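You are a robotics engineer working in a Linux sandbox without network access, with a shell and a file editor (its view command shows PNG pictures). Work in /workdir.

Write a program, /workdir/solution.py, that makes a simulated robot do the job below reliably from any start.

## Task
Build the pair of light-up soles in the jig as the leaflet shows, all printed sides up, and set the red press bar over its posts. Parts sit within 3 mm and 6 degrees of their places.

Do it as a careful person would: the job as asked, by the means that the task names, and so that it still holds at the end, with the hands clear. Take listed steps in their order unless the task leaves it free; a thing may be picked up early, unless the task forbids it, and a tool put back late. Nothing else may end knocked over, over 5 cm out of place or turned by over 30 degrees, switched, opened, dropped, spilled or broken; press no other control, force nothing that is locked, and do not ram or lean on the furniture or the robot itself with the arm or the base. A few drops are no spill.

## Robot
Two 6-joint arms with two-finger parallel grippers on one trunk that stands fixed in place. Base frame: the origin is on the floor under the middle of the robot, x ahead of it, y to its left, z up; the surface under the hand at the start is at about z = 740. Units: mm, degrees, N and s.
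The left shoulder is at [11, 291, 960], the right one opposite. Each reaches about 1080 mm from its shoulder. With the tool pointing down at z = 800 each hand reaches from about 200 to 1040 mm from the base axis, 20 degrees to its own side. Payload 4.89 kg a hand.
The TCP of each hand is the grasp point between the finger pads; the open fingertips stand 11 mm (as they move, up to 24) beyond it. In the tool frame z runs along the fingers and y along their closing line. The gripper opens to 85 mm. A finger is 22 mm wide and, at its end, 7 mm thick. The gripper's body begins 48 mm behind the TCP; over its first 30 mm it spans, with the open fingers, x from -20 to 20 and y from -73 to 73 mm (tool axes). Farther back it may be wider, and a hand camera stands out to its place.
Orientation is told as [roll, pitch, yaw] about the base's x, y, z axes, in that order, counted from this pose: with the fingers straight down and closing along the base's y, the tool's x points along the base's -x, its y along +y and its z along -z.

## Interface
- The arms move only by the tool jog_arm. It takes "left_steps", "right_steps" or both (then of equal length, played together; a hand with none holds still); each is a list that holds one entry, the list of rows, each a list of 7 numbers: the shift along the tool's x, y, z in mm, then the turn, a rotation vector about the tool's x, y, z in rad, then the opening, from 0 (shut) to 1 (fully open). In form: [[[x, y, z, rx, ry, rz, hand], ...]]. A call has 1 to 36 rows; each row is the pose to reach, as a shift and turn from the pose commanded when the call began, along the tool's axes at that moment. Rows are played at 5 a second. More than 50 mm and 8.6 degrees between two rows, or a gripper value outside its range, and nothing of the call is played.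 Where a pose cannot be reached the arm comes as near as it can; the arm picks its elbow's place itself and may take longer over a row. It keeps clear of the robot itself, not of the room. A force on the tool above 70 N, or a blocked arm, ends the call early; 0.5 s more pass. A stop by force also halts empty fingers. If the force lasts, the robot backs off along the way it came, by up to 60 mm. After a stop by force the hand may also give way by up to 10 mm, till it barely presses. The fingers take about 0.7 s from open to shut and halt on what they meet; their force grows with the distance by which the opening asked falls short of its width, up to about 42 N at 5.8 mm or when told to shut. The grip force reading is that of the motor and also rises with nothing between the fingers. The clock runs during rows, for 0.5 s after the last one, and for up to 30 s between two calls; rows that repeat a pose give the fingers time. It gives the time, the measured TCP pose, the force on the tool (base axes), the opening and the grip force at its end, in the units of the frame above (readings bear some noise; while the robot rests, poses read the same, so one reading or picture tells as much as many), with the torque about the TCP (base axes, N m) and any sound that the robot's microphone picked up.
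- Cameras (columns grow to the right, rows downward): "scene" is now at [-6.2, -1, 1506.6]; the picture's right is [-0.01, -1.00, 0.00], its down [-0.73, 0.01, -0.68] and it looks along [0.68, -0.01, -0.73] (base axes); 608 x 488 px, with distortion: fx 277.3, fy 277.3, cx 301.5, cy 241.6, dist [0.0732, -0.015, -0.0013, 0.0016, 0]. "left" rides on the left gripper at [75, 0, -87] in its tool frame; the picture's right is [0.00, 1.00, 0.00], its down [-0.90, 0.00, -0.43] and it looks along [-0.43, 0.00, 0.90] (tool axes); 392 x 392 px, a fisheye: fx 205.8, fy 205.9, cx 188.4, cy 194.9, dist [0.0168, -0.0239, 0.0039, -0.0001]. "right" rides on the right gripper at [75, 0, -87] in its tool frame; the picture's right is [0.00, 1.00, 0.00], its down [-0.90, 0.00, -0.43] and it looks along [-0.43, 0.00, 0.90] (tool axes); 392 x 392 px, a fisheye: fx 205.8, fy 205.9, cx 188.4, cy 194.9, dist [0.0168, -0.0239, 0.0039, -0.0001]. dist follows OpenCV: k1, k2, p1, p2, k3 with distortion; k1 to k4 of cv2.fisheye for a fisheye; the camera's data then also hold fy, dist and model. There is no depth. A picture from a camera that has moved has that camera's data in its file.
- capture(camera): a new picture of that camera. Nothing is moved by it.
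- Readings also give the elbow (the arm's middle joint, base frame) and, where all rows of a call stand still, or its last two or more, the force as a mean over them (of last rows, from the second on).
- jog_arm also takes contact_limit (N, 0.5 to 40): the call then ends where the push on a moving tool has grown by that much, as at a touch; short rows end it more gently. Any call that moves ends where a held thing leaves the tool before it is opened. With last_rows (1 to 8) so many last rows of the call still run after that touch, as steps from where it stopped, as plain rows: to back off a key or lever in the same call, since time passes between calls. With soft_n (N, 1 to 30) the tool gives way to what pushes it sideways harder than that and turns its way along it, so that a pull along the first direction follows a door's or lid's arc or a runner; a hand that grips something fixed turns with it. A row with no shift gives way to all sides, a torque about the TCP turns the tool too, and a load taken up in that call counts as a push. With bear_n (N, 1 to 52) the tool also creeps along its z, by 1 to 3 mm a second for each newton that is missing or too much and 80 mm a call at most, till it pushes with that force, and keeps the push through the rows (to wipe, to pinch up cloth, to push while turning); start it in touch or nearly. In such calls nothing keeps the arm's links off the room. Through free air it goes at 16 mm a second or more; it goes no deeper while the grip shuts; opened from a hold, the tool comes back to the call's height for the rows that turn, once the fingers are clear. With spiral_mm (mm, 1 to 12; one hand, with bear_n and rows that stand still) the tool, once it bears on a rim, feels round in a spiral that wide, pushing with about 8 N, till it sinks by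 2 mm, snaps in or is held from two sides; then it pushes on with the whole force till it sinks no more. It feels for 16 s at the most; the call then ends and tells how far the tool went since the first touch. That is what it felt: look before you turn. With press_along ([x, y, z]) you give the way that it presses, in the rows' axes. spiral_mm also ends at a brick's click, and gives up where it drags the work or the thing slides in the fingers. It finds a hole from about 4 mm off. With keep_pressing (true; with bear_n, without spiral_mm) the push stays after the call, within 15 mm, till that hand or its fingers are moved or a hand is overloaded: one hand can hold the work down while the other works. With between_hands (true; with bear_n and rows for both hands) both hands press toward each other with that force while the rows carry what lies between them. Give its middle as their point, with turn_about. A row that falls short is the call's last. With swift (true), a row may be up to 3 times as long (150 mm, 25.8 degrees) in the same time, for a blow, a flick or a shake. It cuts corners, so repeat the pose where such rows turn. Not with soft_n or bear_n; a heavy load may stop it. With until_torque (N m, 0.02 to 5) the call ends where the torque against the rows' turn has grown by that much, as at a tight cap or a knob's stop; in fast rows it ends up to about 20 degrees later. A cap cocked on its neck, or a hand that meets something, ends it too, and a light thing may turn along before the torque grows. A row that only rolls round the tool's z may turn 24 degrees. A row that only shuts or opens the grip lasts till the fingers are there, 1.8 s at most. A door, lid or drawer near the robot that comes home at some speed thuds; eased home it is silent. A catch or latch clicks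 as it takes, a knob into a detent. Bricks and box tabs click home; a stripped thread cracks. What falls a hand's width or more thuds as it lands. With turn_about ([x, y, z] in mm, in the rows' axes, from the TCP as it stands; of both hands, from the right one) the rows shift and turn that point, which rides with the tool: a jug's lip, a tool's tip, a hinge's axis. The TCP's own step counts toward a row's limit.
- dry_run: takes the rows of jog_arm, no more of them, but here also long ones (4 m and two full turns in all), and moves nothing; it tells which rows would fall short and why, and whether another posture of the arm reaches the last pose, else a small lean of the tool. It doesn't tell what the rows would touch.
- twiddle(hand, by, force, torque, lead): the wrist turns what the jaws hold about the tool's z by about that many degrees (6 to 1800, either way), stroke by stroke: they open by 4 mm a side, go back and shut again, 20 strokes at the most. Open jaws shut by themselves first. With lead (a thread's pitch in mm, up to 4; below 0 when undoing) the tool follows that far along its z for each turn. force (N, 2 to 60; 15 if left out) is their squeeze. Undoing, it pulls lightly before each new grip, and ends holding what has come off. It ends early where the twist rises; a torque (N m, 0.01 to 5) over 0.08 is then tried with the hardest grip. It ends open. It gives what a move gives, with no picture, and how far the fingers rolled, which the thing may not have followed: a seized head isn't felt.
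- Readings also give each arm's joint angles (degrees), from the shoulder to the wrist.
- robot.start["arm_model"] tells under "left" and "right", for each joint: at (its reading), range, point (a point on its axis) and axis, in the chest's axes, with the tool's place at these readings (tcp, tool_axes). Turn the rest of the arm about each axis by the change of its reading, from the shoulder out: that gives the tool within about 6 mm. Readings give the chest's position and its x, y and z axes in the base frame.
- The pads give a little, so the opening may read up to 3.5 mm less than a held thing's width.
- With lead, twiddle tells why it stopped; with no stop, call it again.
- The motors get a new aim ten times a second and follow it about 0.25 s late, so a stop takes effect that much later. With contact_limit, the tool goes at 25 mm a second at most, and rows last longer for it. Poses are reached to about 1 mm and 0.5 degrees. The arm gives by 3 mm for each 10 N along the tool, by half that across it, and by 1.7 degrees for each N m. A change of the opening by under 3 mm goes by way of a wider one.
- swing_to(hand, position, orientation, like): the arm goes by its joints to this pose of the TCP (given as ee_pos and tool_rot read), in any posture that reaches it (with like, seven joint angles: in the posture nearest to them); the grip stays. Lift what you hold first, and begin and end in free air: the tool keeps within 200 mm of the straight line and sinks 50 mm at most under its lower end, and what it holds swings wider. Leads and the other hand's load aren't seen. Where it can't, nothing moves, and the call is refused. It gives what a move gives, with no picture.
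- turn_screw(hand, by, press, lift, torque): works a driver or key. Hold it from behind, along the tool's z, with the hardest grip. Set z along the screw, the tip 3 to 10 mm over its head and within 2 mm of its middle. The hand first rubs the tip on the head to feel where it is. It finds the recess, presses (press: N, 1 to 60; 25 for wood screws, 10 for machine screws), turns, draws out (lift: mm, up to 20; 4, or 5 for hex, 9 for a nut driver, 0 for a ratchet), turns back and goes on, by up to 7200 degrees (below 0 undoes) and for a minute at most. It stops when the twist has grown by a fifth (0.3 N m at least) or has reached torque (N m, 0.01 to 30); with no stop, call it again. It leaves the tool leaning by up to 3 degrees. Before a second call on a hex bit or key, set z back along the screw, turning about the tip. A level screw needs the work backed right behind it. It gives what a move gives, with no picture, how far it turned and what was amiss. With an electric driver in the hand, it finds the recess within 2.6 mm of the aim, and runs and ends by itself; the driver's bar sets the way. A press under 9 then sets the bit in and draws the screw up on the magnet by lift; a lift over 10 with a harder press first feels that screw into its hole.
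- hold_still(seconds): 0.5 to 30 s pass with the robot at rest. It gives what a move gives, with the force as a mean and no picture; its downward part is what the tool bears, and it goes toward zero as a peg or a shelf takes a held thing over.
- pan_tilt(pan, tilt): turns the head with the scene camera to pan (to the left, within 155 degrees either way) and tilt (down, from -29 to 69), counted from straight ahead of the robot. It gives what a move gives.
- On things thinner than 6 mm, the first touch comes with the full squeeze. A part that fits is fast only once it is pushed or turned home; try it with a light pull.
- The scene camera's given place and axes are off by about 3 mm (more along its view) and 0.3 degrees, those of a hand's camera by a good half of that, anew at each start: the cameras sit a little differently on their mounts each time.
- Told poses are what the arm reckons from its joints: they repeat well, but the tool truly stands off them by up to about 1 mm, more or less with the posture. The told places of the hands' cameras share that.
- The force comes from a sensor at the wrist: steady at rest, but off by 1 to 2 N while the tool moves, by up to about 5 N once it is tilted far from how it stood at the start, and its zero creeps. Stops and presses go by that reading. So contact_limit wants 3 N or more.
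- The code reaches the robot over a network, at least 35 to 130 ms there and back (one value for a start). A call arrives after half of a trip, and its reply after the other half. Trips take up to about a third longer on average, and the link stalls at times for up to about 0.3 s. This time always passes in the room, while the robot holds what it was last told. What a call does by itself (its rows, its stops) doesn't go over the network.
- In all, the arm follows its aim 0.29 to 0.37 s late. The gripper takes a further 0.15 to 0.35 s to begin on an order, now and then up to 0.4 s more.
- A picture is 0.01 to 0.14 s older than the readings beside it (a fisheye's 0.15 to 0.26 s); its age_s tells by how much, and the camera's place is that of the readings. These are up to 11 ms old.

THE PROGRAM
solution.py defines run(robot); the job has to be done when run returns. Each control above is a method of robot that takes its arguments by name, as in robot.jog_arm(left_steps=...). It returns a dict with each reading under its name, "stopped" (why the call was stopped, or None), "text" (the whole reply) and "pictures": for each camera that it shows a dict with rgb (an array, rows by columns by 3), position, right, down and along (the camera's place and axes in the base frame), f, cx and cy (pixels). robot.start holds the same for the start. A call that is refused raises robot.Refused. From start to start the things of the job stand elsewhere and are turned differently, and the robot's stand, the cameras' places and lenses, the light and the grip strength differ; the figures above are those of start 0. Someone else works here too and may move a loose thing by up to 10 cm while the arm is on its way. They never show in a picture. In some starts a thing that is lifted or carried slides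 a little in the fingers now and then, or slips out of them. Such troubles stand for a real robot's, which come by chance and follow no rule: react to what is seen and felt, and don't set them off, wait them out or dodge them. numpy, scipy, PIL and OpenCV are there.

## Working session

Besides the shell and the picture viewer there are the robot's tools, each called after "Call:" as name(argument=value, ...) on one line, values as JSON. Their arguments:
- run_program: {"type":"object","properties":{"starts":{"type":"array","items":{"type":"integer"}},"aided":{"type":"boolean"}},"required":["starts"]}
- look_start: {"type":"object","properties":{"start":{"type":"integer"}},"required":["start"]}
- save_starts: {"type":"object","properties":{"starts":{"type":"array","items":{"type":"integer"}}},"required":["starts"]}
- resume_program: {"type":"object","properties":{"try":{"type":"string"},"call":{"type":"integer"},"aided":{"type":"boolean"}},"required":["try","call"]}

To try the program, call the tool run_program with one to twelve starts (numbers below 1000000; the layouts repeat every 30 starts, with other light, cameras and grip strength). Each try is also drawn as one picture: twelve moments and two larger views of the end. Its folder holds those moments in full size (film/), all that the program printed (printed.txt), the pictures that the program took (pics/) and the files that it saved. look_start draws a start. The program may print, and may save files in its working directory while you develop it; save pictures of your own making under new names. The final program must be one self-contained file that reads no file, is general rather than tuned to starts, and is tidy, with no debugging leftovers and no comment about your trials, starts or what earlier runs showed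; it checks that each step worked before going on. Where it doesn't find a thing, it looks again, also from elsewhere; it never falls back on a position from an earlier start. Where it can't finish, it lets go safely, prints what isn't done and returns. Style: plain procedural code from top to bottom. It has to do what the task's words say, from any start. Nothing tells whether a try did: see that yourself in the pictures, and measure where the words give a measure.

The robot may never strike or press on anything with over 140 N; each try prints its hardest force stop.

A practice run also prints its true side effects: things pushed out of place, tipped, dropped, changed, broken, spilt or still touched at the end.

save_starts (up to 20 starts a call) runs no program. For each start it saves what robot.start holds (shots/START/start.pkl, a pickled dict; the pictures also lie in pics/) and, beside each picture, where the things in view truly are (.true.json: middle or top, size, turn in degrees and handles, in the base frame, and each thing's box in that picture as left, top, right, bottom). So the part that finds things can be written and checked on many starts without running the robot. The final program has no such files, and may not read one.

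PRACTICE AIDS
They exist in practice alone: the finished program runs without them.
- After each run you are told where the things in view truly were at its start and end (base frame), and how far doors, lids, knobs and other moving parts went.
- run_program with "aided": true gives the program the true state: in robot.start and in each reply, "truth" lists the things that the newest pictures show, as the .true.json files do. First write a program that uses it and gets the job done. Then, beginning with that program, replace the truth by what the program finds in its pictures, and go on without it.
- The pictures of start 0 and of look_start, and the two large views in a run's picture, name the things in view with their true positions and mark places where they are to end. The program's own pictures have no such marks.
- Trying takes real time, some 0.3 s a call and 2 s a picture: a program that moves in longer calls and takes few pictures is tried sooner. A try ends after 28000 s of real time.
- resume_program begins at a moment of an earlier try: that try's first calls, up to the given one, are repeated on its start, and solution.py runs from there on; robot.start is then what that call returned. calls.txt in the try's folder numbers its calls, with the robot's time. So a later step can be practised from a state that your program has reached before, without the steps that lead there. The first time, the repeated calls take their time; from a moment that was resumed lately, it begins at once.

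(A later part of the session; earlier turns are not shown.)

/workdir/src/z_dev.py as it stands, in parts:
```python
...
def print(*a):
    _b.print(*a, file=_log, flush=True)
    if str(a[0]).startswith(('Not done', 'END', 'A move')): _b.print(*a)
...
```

View /workdir/v/hidden.png

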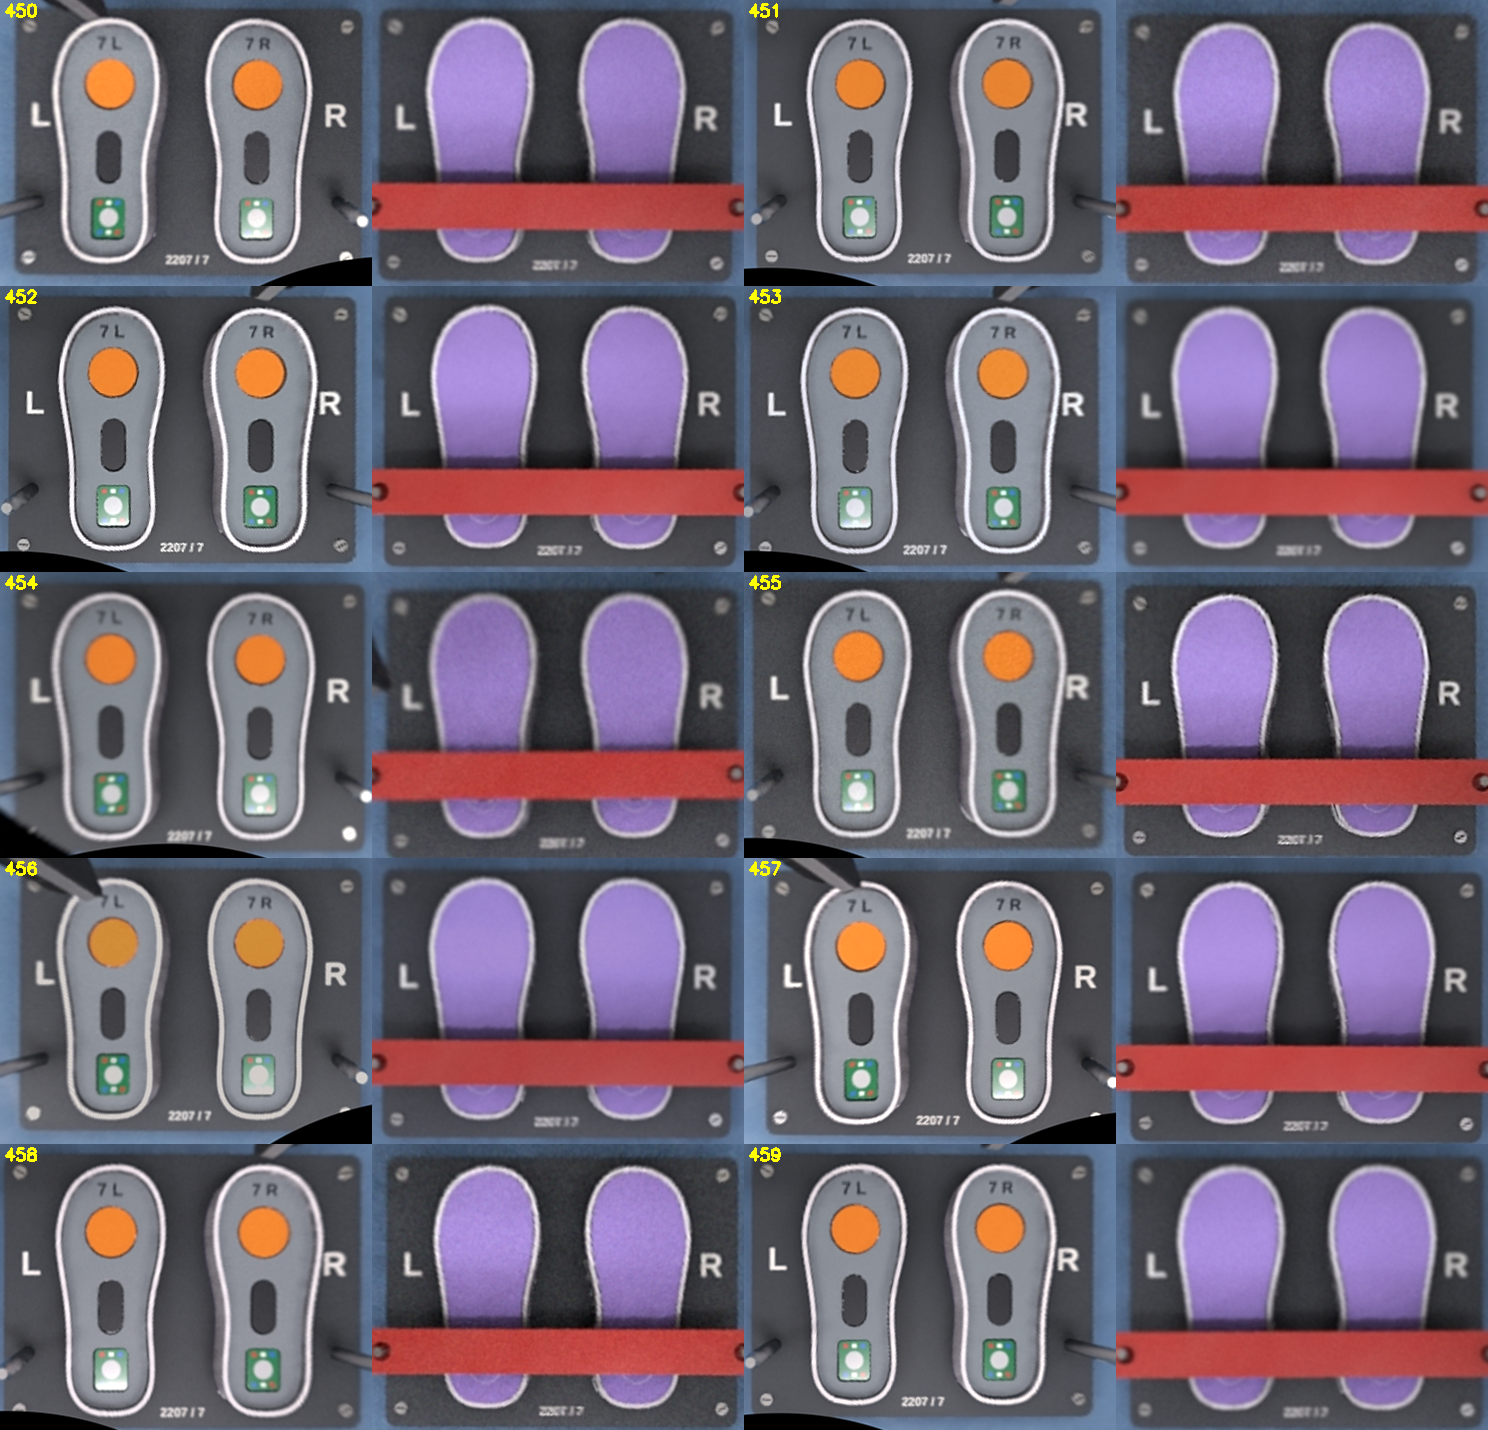

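Call:
run_program(starts=[460,461,462,463,464,465,466,467,468,469])

```text
start 460: the program ran to its end; ended at 937 s after 519 calls; force stops 0; side effects: none; picture: runs/049_start460/film.png
truly, at the start (base frame, mm): left outsole middle [628.0, -24.0, 749.0], turned -102.0 degrees; light module middle [803.0, 448.0, 746.0], turned 150.0 degrees; arch support middle [758.0, 61.0, 746.0], turned -136.0 degrees; toe cushion middle [808.0, -52.0, 746.0], turned -35.0 degrees; left midsole middle [563.0, 492.0, 759.0], turned -96.0 degrees; left insole middle [606.0, -247.0, 758.0], turned -96.0 degrees; right outsole middle [671.0, 345.0, 749.0], turned -98.0 degrees; light module middle [748.0, 259.0, 746.0], turned 82.0 degrees; arch support middle [818.0, -236.0, 746.0], turned 66.0 degrees; toe cushion middle [779.0, -185.0, 746.0], turned -16.0 degrees; right midsole middle [613.0, -154.0, 759.0], turned -93.0 degrees; right insole middle [570.0, 584.0, 758.0], turned -93.0 degrees; press bar middle [464.0, -382.0, 752.0], turned -27.0 degrees; wooden rest middle [606.0, -200.0, 748.0], turned -94.0 degrees; wooden rest middle [563.0, 538.0, 748.0], turned -94.0 degrees; leaflet middle [962.0, 177.0, 873.0], turned -90.0 degrees
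truly, at the end (base frame, mm): left outsole middle [616.0, 202.0, 757.0], turned -90.0 degrees; left insole middle [616.0, 202.0, 766.0], turned -90.0 degrees; right outsole middle [616.0, 97.0, 757.0], turned -90.0 degrees; right insole middle [615.0, 97.0, 766.0], turned -90.0 degrees; press bar middle [570.0, 149.0, 780.0], turned 90.0 degrees; wooden rest middle [563.0, 538.0, 748.0], turned -94.0 degrees
Both soles are built and the press bar is on.

start 461: the program ran to its end; ended at 677 s after 367 calls; force stops 0; side effects: none; picture: runs/049_start461/film.png
truly, at the start (base frame, mm): left outsole middle [619.0, -68.0, 749.0], turned -104.0 degrees; light module middle [879.0, 570.0, 746.0], turned -93.0 degrees; arch support middle [917.0, -286.0, 746.0], turned 10.0 degrees; toe cushion middle [791.0, 37.0, 746.0], turned -126.0 degrees; left midsole middle [580.0, 498.0, 759.0], turned -81.0 degrees; left insole middle [579.0, -290.0, 758.0], turned -82.0 degrees; right outsole middle [639.0, 344.0, 749.0], turned -85.0 degrees; light module middle [794.0, 142.0, 746.0], turned 99.0 degrees; arch support middle [778.0, -30.0, 746.0], turned 156.0 degrees; toe cushion middle [737.0, -455.0, 746.0], turned 24.0 degrees; right midsole middle [564.0, -198.0, 759.0], turned -79.0 degrees; right insole middle [563.0, 589.0, 758.0], turned -78.0 degrees; press bar middle [773.0, -372.0, 752.0], turned 1.0 degrees; wooden rest middle [568.0, -244.0, 748.0], turned -81.0 degrees
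truly, at the end (base frame, mm): left outsole middle [665.0, 202.0, 757.0], turned -90.0 degrees; left insole middle [665.0, 202.0, 766.0], turned -90.0 degrees; right outsole middle [666.0, 97.0, 757.0], turned -90.0 degrees; right insole middle [665.0, 97.0, 766.0], turned -90.0 degrees; press bar middle [620.0, 149.0, 780.0], turned 90.0 degrees; wooden rest middle [569.0, 543.0, 748.0], turned -79.0 degrees; wooden rest middle [568.0, -244.0, 748.0], turned -81.0 degrees
Both soles are built and the press bar is on.

start 462: the program ran to its end; ended at 698 s after 380 calls; force stops 0; side effects: none; picture: runs/049_start462/film.png
truly, at the start (base frame, mm): left outsole middle [675.0, 67.0, 749.0], turned -109.0 degrees; light module middle [605.0, 691.0, 746.0], turned -86.0 degrees; arch support middle [929.0, 87.0, 746.0], turned -123.0 degrees; toe cushion middle [872.0, -74.0, 746.0], turned -56.0 degrees; left midsole middle [742.0, 559.0, 759.0], turned -96.0 degrees; left insole middle [738.0, -165.0, 758.0], turned -96.0 degrees; right outsole middle [711.0, 428.0, 749.0], turned -99.0 degrees; light module middle [850.0, 295.0, 746.0], turned 136.0 degrees; arch support middle [917.0, 267.0, 746.0], turned 86.0 degrees; toe cushion middle [1000.0, 9.0, 746.0], turned 80.0 degrees; right midsole middle [745.0, -72.0, 759.0], turned -93.0 degrees; right insole middle [748.0, 651.0, 758.0], turned -93.0 degrees; press bar middle [709.0, -263.0, 752.0], turned 170.0 degrees; wooden rest middle [742.0, 605.0, 748.0], turned -94.0 degrees; wooden rest middle [738.0, -118.0, 748.0], turned -94.0 degrees
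truly, at the end (base frame, mm): left outsole middle [716.0, 303.0, 757.0], turned -90.0 degrees; left insole middle [716.0, 303.0, 766.0], turned -90.0 degrees; right outsole middle [715.0, 197.0, 757.0], turned -90.0 degrees; right insole middle [714.0, 197.0, 766.0], turned -90.0 degrees; press bar middle [670.0, 249.0, 780.0], turned -90.0 degrees; wooden rest middle [742.0, 605.0, 748.0], turned -94.0 degrees
Both soles are built and the press bar is on.

start 463: the program ran to its end; ended at 596 s after 342 calls; force stops 0; side effects: none; picture: runs/049_start463/film.png
truly, at the start (base frame, mm): left outsole middle [689.0, -21.0, 749.0], turned 111.0 degrees; light module middle [784.0, 555.0, 746.0], turned 134.0 degrees; arch support middle [842.0, -204.0, 746.0], turned 111.0 degrees; toe cushion middle [760.0, -404.0, 746.0], turned 76.0 degrees; left midsole middle [582.0, 459.0, 759.0], turned -93.0 degrees; left insole middle [591.0, -250.0, 758.0], turned -90.0 degrees; right outsole middle [521.0, 335.0, 749.0], turned -102.0 degrees; light module middle [695.0, 303.0, 746.0], turned -100.0 degrees; arch support middle [844.0, -81.0, 746.0], turned -54.0 degrees; toe cushion middle [727.0, -204.0, 746.0], turned 91.0 degrees; right midsole middle [588.0, -157.0, 759.0], turned -87.0 degrees; right insole middle [584.0, 552.0, 758.0], turned -90.0 degrees; press bar middle [576.0, -335.0, 752.0], turned -3.0 degrees; wooden rest middle [587.0, -203.0, 748.0], turned -88.0 degrees; leaflet middle [940.0, 250.0, 873.0], turned -83.0 degrees
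truly, at the end (base frame, mm): left outsole middle [616.0, 202.0, 757.0], turned -90.0 degrees; left insole middle [615.0, 202.0, 766.0], turned -90.0 degrees; right outsole middle [615.0, 97.0, 757.0], turned -90.0 degrees; right insole middle [614.0, 97.0, 766.0], turned -90.0 degrees; press bar middle [570.0, 149.0, 780.0], turned 90.0 degrees; wooden rest middle [580.0, 506.0, 748.0], turned -91.0 degrees
Both soles are built and the press bar is on.

start 464: the program ran to its end; ended at 600 s after 351 calls; force stops 0; side effects: none; picture: runs/049_start464/film.png
truly, at the start (base frame, mm): left outsole middle [587.0, -66.0, 749.0], turned -95.0 degrees; light module middle [670.0, 282.0, 746.0], turned -134.0 degrees; arch support middle [816.0, 77.0, 746.0], turned -122.0 degrees; toe cushion middle [763.0, -152.0, 746.0], turned -61.0 degrees; left midsole middle [791.0, 317.0, 759.0], turned -90.0 degrees; left insole middle [614.0, -286.0, 758.0], turned -107.0 degrees; right outsole middle [577.0, 593.0, 749.0], turned 115.0 degrees; light module middle [853.0, 10.0, 746.0], turned 35.0 degrees; arch support middle [865.0, -189.0, 746.0], turned 64.0 degrees; toe cushion middle [837.0, -305.0, 746.0], turned -136.0 degrees; right midsole middle [639.0, -197.0, 759.0], turned -104.0 degrees; right insole middle [790.0, 410.0, 758.0], turned -87.0 degrees; press bar middle [772.0, -422.0, 752.0], turned 157.0 degrees; wooden rest middle [624.0, -241.0, 748.0], turned -105.0 degrees; wooden rest middle [787.0, 363.0, 748.0], turned -89.0 degrees
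truly, at the end (base frame, mm): left outsole middle [666.0, 153.0, 757.0], turned -90.0 degrees; left insole middle [665.0, 152.0, 766.0], turned -91.0 degrees; right outsole middle [666.0, 47.0, 757.0], turned -90.0 degrees; right insole middle [665.0, 47.0, 766.0], turned -90.0 degrees; press bar middle [620.0, 99.0, 780.0], turned -90.0 degrees
Both soles are built and the press bar is on.

start 465: the program ran to its end; ended at 768 s after 404 calls; force stops 0; side effects: none; picture: runs/049_start465/film.png
truly, at the start (base frame, mm): left outsole middle [695.0, -86.0, 749.0], turned -103.0 degrees; light module middle [823.0, 397.0, 746.0], turned -94.0 degrees; arch support middle [867.0, -109.0, 746.0], turned 146.0 degrees; toe cushion middle [972.0, -253.0, 746.0], turned -25.0 degrees; left midsole middle [692.0, 432.0, 759.0], turned -66.0 degrees; left insole middle [725.0, -308.0, 758.0], turned -61.0 degrees; right outsole middle [661.0, 284.0, 749.0], turned -84.0 degrees; light module middle [788.0, 241.0, 746.0], turned 91.0 degrees; arch support middle [897.0, 57.0, 746.0], turned -5.0 degrees; toe cushion middle [988.0, -376.0, 746.0], turned 64.0 degrees; right midsole middle [678.0, -228.0, 759.0], turned -58.0 degrees; right insole middle [652.0, 516.0, 758.0], turned -63.0 degrees; press bar middle [715.0, -468.0, 752.0], turned -23.0 degrees; wooden rest middle [699.0, -269.0, 748.0], turned -59.0 degrees; wooden rest middle [669.0, 473.0, 748.0], turned -65.0 degrees
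truly, at the end (base frame, mm): left outsole middle [765.0, 153.0, 757.0], turned -90.0 degrees; left insole middle [765.0, 153.0, 766.0], turned -90.0 degrees; right outsole middle [765.0, 47.0, 757.0], turned -91.0 degrees; right insole middle [764.0, 47.0, 766.0], turned -91.0 degrees; press bar middle [720.0, 100.0, 780.0], turned 90.0 degrees; wooden rest middle [669.0, 473.0, 748.0], turned -65.0 degrees
Both soles are built and the press bar is on.

start 466: the program ran to its end; ended at 626 s after 348 calls; force stops 0; side effects: none; picture: runs/049_start466/film.png
truly, at the start (base frame, mm): left outsole middle [579.0, 33.0, 749.0], turned -96.0 degrees; light module middle [792.0, 272.0, 746.0], turned -75.0 degrees; arch support middle [790.0, -81.0, 746.0], turned 110.0 degrees; toe cushion middle [787.0, 132.0, 746.0], turned -146.0 degrees; left midsole middle [567.0, 507.0, 759.0], turned -116.0 degrees; left insole middle [532.0, -183.0, 758.0], turned -110.0 degrees; right outsole middle [813.0, 490.0, 749.0], turned 1.0 degrees; light module middle [857.0, 347.0, 746.0], turned -140.0 degrees; arch support middle [707.0, -210.0, 746.0], turned -130.0 degrees; toe cushion middle [989.0, -101.0, 746.0], turned -1.0 degrees; right midsole middle [561.0, -95.0, 759.0], turned -107.0 degrees; right insole middle [605.0, 592.0, 758.0], turned -113.0 degrees; press bar middle [579.0, -358.0, 752.0], turned -28.0 degrees; wooden rest middle [544.0, -138.0, 748.0], turned -108.0 degrees; wooden rest middle [584.0, 551.0, 748.0], turned -114.0 degrees
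truly, at the end (base frame, mm): left outsole middle [665.0, 253.0, 757.0], turned -90.0 degrees; left insole middle [665.0, 253.0, 766.0], turned -90.0 degrees; right outsole middle [666.0, 147.0, 757.0], turned -90.0 degrees; right insole middle [665.0, 147.0, 766.0], turned -90.0 degrees; press bar middle [620.0, 199.0, 780.0], turned 90.0 degrees; wooden rest middle [584.0, 551.0, 748.0], turned -114.0 degrees
Both soles are built and the press bar is on.

start 467: the program ran to its end; ended at 676 s after 358 calls; force stops 0; side effects: none; picture: runs/049_start467/film.png
truly, at the start (base frame, mm): left outsole middle [476.0, 6.0, 749.0], turned 63.0 degrees; light module middle [443.0, 345.0, 746.0], turned -154.0 degrees; arch support middle [740.0, 111.0, 746.0], turned 176.0 degrees; toe cushion middle [682.0, -104.0, 746.0], turned 129.0 degrees; left midsole middle [507.0, 516.0, 759.0], turned -123.0 degrees; left insole middle [537.0, -231.0, 758.0], turned -78.0 degrees; right outsole middle [707.0, 376.0, 749.0], turned -93.0 degrees; light module middle [899.0, 526.0, 746.0], turned -96.0 degrees; arch support middle [785.0, 167.0, 746.0], turned 149.0 degrees; toe cushion middle [929.0, -48.0, 746.0], turned -84.0 degrees; right midsole middle [515.0, -141.0, 759.0], turned -75.0 degrees; right insole middle [556.0, 596.0, 758.0], turned -120.0 degrees; press bar middle [772.0, -297.0, 752.0], turned 2.0 degrees; wooden rest middle [523.0, -186.0, 748.0], turned -76.0 degrees; wooden rest middle [529.0, 558.0, 748.0], turned -121.0 degrees
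truly, at the end (base frame, mm): left outsole middle [615.0, 252.0, 757.0], turned -90.0 degrees; left insole middle [615.0, 252.0, 766.0], turned -90.0 degrees; right outsole middle [616.0, 147.0, 757.0], turned -90.0 degrees; right insole middle [615.0, 148.0, 766.0], turned -90.0 degrees; press bar middle [570.0, 199.0, 780.0], turned 90.0 degrees; wooden rest middle [529.0, 558.0, 748.0], turned -121.0 degrees; green last middle [620.0, -870.0, 773.0], turned -102.0 degrees
Both soles are built and the press bar is on.

start 468: the program ran to its end; ended at 590 s after 344 calls; force stops 0; side effects: none; picture: runs/049_start468/film.png
truly, at the start (base frame, mm): left outsole middle [552.0, -110.0, 749.0], turned -89.0 degrees; light module middle [764.0, 205.0, 746.0], turned -104.0 degrees; arch support middle [748.0, -69.0, 746.0], turned -177.0 degrees; toe cushion middle [745.0, -158.0, 746.0], turned 21.0 degrees; left midsole middle [608.0, 274.0, 759.0], turned -88.0 degrees; left insole middle [566.0, -297.0, 758.0], turned -92.0 degrees; right outsole middle [757.0, 68.0, 749.0], turned -173.0 degrees; light module middle [750.0, 266.0, 746.0], turned -81.0 degrees; arch support middle [619.0, -450.0, 746.0], turned -129.0 degrees; toe cushion middle [869.0, -217.0, 746.0], turned 136.0 degrees; right midsole middle [567.0, -204.0, 759.0], turned -89.0 degrees; right insole middle [602.0, 367.0, 758.0], turned -85.0 degrees; press bar middle [710.0, -381.0, 752.0], turned -3.0 degrees; wooden rest middle [563.0, -251.0, 748.0], turned -91.0 degrees; wooden rest middle [602.0, 320.0, 748.0], turned -86.0 degrees
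truly, at the end (base frame, mm): left outsole middle [616.0, 153.0, 757.0], turned -90.0 degrees; left insole middle [615.0, 153.0, 766.0], turned -90.0 degrees; right outsole middle [615.0, 47.0, 757.0], turned -90.0 degrees; right insole middle [615.0, 47.0, 766.0], turned -91.0 degrees; press bar middle [570.0, 100.0, 780.0], turned 90.0 degrees; wooden rest middle [602.0, 320.0, 748.0], turned -86.0 degrees; wooden rest middle [563.0, -251.0, 748.0], turned -91.0 degrees
Both soles are built and the press bar is on.

start 469: the program ran to its end; ended at 603 s after 335 calls; force stops 0; side effects: none; picture: runs/049_start469/film.png
truly, at the start (base frame, mm): left outsole middle [595.0, -35.0, 749.0], turned 73.0 degrees; light module middle [739.0, 180.0, 746.0], turned 132.0 degrees; arch support middle [718.0, -306.0, 746.0], turned -101.0 degrees; toe cushion middle [819.0, 219.0, 746.0], turned 100.0 degrees; left midsole middle [635.0, 509.0, 759.0], turned -120.0 degrees; left insole middle [579.0, -252.0, 758.0], turned -96.0 degrees; right outsole middle [681.0, 366.0, 749.0], turned -78.0 degrees; light module middle [739.0, 268.0, 746.0], turned 40.0 degrees; arch support middle [792.0, -6.0, 746.0], turned -86.0 degrees; toe cushion middle [707.0, -145.0, 746.0], turned 144.0 degrees; right midsole middle [586.0, -159.0, 759.0], turned -93.0 degrees; right insole middle [680.0, 591.0, 758.0], turned -117.0 degrees; press bar middle [644.0, -396.0, 752.0], turned 3.0 degrees; wooden rest middle [580.0, -205.0, 748.0], turned -94.0 degrees
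truly, at the end (base frame, mm): left outsole middle [616.0, 203.0, 757.0], turned -90.0 degrees; left insole middle [615.0, 203.0, 766.0], turned -90.0 degrees; right outsole middle [615.0, 97.0, 757.0], turned -90.0 degrees; right insole middle [615.0, 97.0, 766.0], turned -90.0 degrees; press bar middle [570.0, 151.0, 780.0], turned 90.0 degrees; wooden rest middle [655.0, 551.0, 748.0], turned -119.0 degrees
Both soles are built and the press bar is on.
```

```bash
cd /workdir && python3 hidden.py 049 616,150 665,150 716,250 616,150 666,100 765,100 665,200 615,200 616,100 616,150; for d in runs/049_*; do echo $d hold_still $(grep -c hold_still $d/calls.txt) printed: $(cat $d/printed.txt | tr '\n' '|'); done; sed -n 580,612p solution.py; grep -n hold_still -B3 -A3 runs/049_start460/calls.txt | cut -c1-170
```

```text
runs/049_start460 hold_still 4 printed: Both soles are built and the press bar is on.|
runs/049_start461 hold_still 3 printed: Both soles are built and the press bar is on.|
runs/049_start462 hold_still 1 printed: Both soles are built and the press bar is on.|
runs/049_start463 hold_still 2 printed: Both soles are built and the press bar is on.|
runs/049_start464 hold_still 1 printed: Both soles are built and the press bar is on.|
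runs/049_start465 hold_still 1 printed: Both soles are built and the press bar is on.|
runs/049_start466 hold_still 1 printed: Both soles are built and the press bar is on.|
runs/049_start467 hold_still 1 printed: Both soles are built and the press bar is on.|
runs/049_start468 hold_still 1 printed: Both soles are built and the press bar is on.|
runs/049_start469 hold_still 1 printed: Both soles are built and the press bar is on.|
    while path:
        turns = np.cumsum(np.linalg.norm(np.diff([rig['aim'][hand], *path], axis=0)[:, 3:], axis=1))
        count = min(36, int((turns < 170).sum()))
        from_tool = np.linalg.inv(frame(*rig['aim'][hand]) @ TOOL)
        rows = []
        for pose in path[:count]:
            change = from_tool @ frame(*pose) @ TOOL
            rows.append([*change[:3, 3].tolist(), *Rotation.from_matrix(change[:3, :3]).as_rotvec().tolist(),
                         rig['opening'][hand] / FULL_OPENING])
        try:
            reading = rig['reading'] = rig['robot'].jog_arm(**{hand + '_steps': [rows]}, **options)
        except rig['robot'].Refused as refusal:
            print('A move was refused:', refusal)
            return False
        rig['aim'][hand], path = path[count - 1], path[count:]
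        halted = bool(reading['stopped']) or 'out of reach' in reading['text']
        if 'left the tool' in reading['text']:  # let the fingers show whether they are empty
            rig['reading'] = rig['robot'].hold_still(seconds=0.5)
        if halted or 'bear_n' in options:
            rig['aim'][hand] = tcp(rig, hand)
            rig['adrift'] = set(SIDES)
        if halted:
            return False
    return True


def rise(rig, hand):
    """Go up to the travelling height. Rows count from the commanded pose, which a stop leaves only
    roughly known, so after a stop it is set anew."""
    if rig['aim'][hand][2] < TRAVEL - 1:
        move(rig, hand, lifted(rig['aim'][hand], TRAVEL))
    if hand in rig['adrift']:
        here = tcp(rig, hand)
1-1 2.2 s jog_arm
2-2 4.7 s jog_arm
3-3 5.8 s pan_tilt
4:4 6.9 s hold_still
5-5 7.0 s capture
6-6 11.4 s jog_arm
7-7 11.5 s capture
--
98-98 164.1 s jog_arm
99-99 165.3 s jog_arm
100-100 168.1 s jog_arm
101:101 169.1 s hold_still
102-102 171.2 s jog_arm
103-103 172.8 s jog_arm
104-104 173.7 s swing_to
--
280-280 507.1 s jog_arm
281-281 508.4 s jog_arm
282-282 511.3 s jog_arm
283:283 512.3 s hold_still
284-284 514.4 s jog_arm
285-285 516.0 s jog_arm
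286-286 516.8 s jog_arm
--
483-483 874.1 s jog_arm
484-484 875.3 s jog_arm
485-485 877.2 s jog_arm
486:486 878.3 s hold_still
487-487 880.5 s jog_arm
488-488 882.2 s jog_arm
489-489 883.0 s swing_to
```

View /workdir/v/hidden.png

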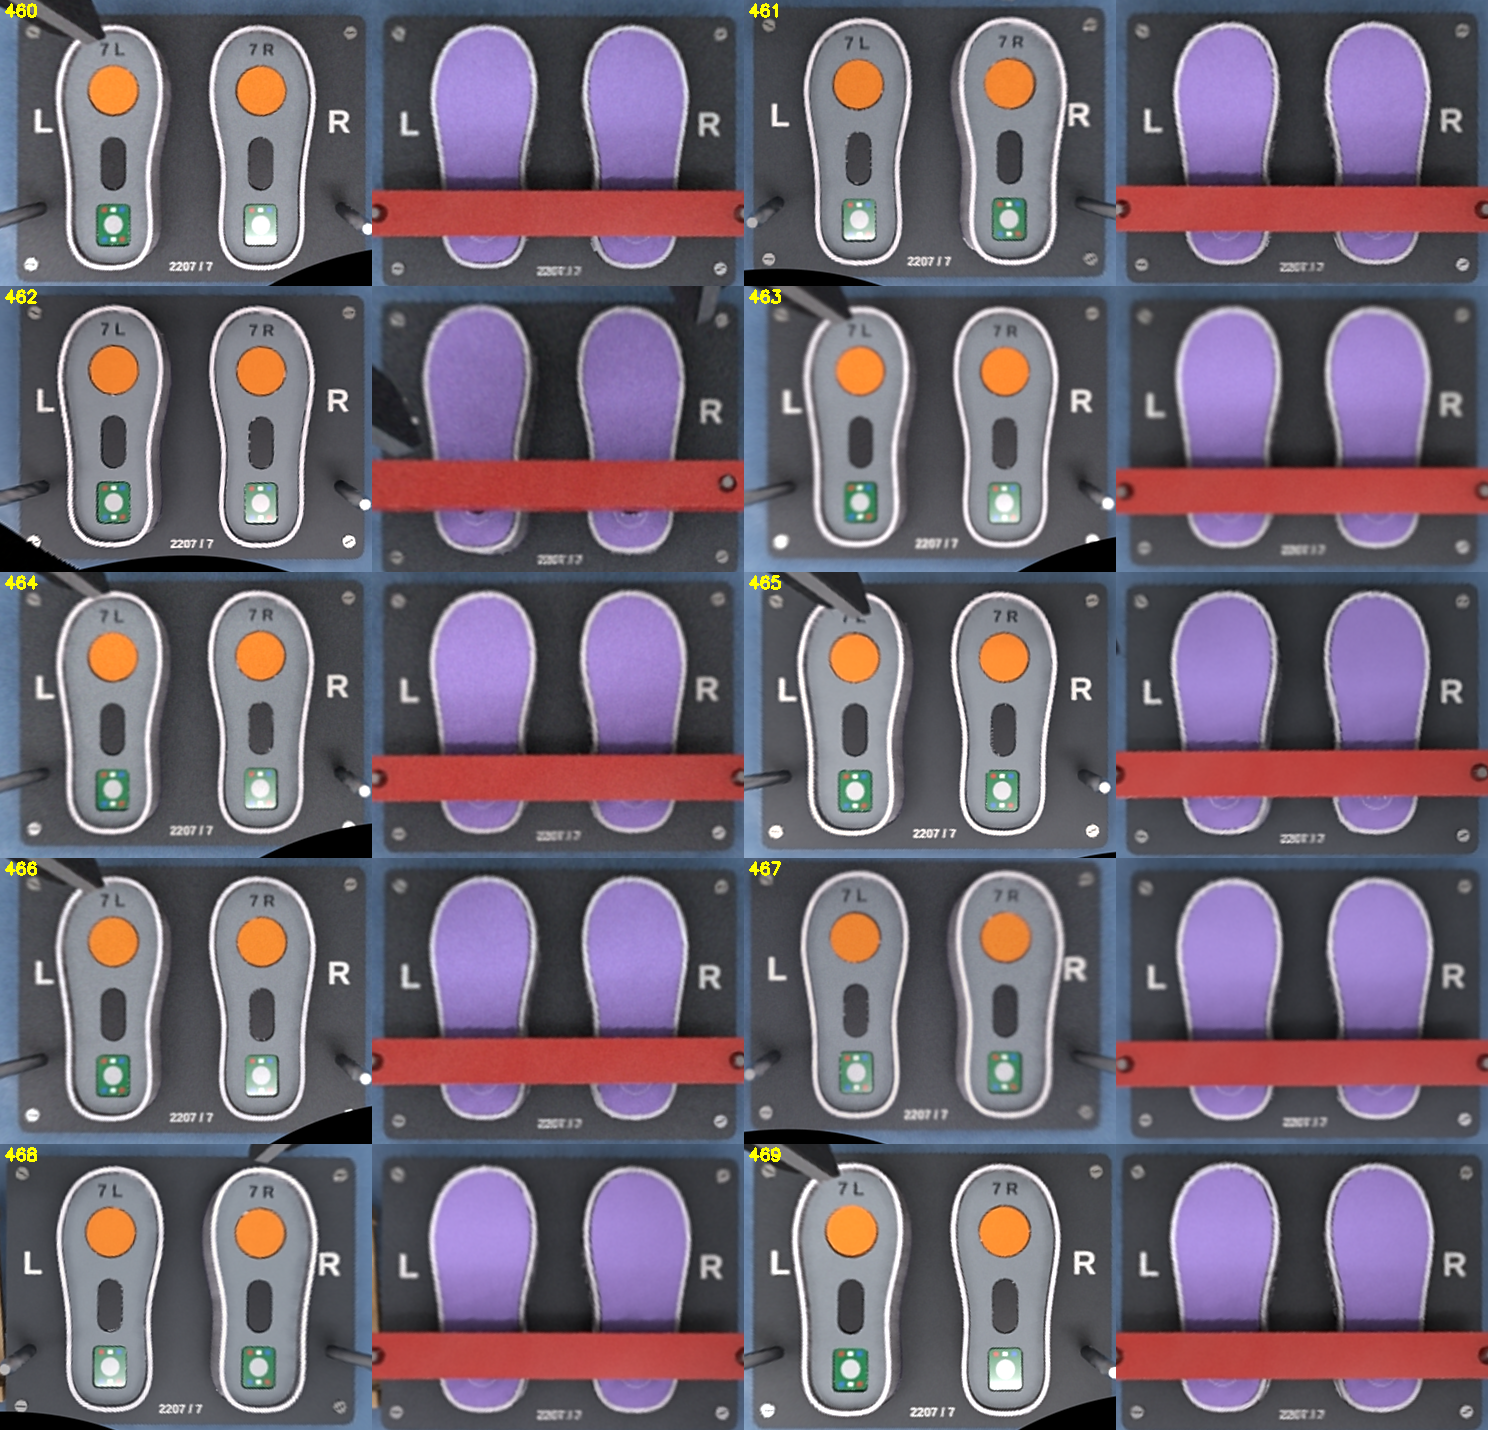

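```bash
cd /workdir && python3 hidden.py 046 665,200; python3 - <<'E'
import glob
tot=n=0
for d in sorted(glob.glob('runs/04[6789]_*')):
    t=open(d+'/calls.txt').read(); k=t.count('hold_still')-t.count('pan_tilt')
    tot+=k; n+=k>0
print('left-the-tool events',tot,'in',n,'of',len(glob.glob('runs/04[6789]_*')))
E
md5sum solution.py final_v4.py; wc -l solution.py; grep -n "^import\|^from\|open(\|pickle\|truth\|imwrite\|\.save\|debug\|TODO\|trial\|class \|time\.sleep" solution.py; grep -n "print(" solution.py; python3 -m pyflakes solution.py 2>&1 | head; sed -n 1,22p solution.py; sed -n '/^def run/,$p' solution.py
```

```text
left-the-tool events 28 in 14 of 31
e9b56b5c129b35ceb2a68d69dd9f0a4b  solution.py
e9b56b5c129b35ceb2a68d69dd9f0a4b  final_v4.py
1659 solution.py
11:import itertools
13:import cv2
14:import numpy as np
15:from scipy.interpolate import CubicSpline
16:from scipy.ndimage import gaussian_filter1d, minimum_filter1d
17:from scipy.spatial.transform import Rotation
119:def footprint(kind, side='left', grow=0.0):
151:        add(footprint(kind, side), np.nan, top, BRIGHTER)
158:        add(footprint(kind, side), np.nan, top, ANY_CHANGE)
162:        add(footprint(kind, side, 0.13), top, top, TINT[kind])
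164:        add(footprint(kind, side), top, top, TINT['insole'])
166:        add(footprint(kind), 8.0, top, TINT[kind])
173:            add(footprint(kind), edge if where == 'jig' else foot, edge, ANY_CHANGE)
175:            add(footprint(kind), foot, edge, TINT[kind])
197:        outer, inner, core = ([footprint('arch support', grow=grow)[0]] for grow in (1.5, -1.0, -3.0))
200:    body = [footprint(kind)[0]]
201:    ring = [footprint(kind, grow=12.0)[0]], [footprint(kind, grow=3.0)[0]]
592:            print('A move was refused:', refusal)
925:                lowest = carry(pose, at_height(footprint(kind)[0], 0))[:, 2].min()
941:    outline = footprint(kind)[0].astype(np.float32)
994:        width = GRIPS[kind][0][1] if square else np.ptp(footprint(kind)[0] @ frame(0, 0, 0, turn)[:2, 1])
1020:    outline = footprint(kind, side, 1.5)[0]
1038:            clouds.append(carry(seat(rig, hand, kind, side), at_height(footprint(kind, side, grow)[0], HEIGHT[kind])))
1132:    top = carry(pose, at_height(footprint(kind)[0], HEIGHT[kind]))[:, 2].max()
1231:            outline = footprint(kind, grow=2.0)[0]
1305:        face = carry(place, at_height(footprint(kind, grow=-3.0)[0], HEIGHT[kind]))
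1324:    spine = np.outer(np.linspace(-1, 1, 5), [max(0.0, footprint(kind)[0].max() - 20), 0, 0])
1382:            x, y, _ = carry(relative(line, pose), at_height(footprint(kind)[0], 0)).T
1655:        print('The jig was not found.')
1659:    print('Not done: ' + ', '.join(missing) if missing else 'Both soles are built and the press bar is on.')
python3.13: No module named pyflakes
"""Build the pair of light-up soles in the jig and set the press bar over its posts.

The head camera finds the things roughly. The hand cameras measure them by fitting their known
outlines to the edges in the pictures: before each grasp, in the fingers, and in their seats.

A pose is [x, y, z, yaw, pitch, roll] in mm and degrees. A part's frame lies in the middle of its
underside, x along its length (to the toe). A hand's frame lies in the TCP, z up along the fingers,
y along their closing line, with the camera on the -x side. The dict `rig` holds the robot, its last
reading and all that has been measured and done so far.
"""
import itertools

import cv2
import numpy as np
from scipy.interpolate import CubicSpline
from scipy.ndimage import gaussian_filter1d, minimum_filter1d
from scipy.spatial.transform import Rotation

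# ---------------------------------------------------------------- the things

TABLE = 740.0
SIDES = {'left': 1, 'right': -1}
def run(robot):
    """Do the leaflet's steps in their order; a step that fails ends the work."""
    start = robot.start
    rig = dict(robot=robot, reading=start, aim={}, opening={hand: FULL_OPENING for hand in SIDES}, adrift=set(),
               shoulders={hand: np.add(start['chest position'], start['arm_model'][hand]['point'][0])
                          for hand in SIDES},
               mount={hand: np.zeros(6) for hand in SIDES}, head_shift=np.zeros(2), jig={}, leaflet=None,
               outsoles={}, done=[])
    for hand in SIDES:
        rig['aim'][hand] = tcp(rig, hand)
    if take_bearings(rig):
        for kind in STEPS:
            if not do_step(rig, kind):
                break
    else:
        print('The jig was not found.')
    for hand in SIDES:
        park(rig, hand)
    missing = [kind if kind == 'press bar' else f'{side} {kind}' for kind in STEPS for side in open_sides(rig, kind)]
    print('Not done: ' + ', '.join(missing) if missing else 'Both soles are built and the press bar is on.')
```

View /workdir/v/hidden.png

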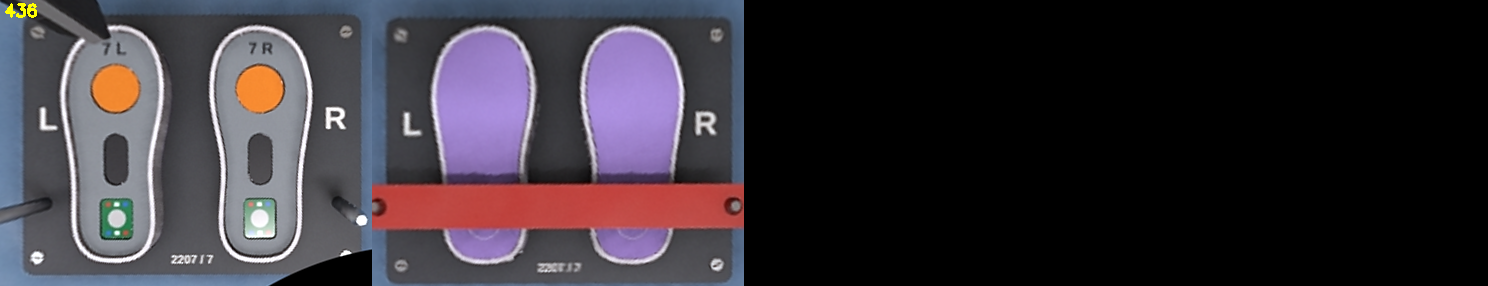

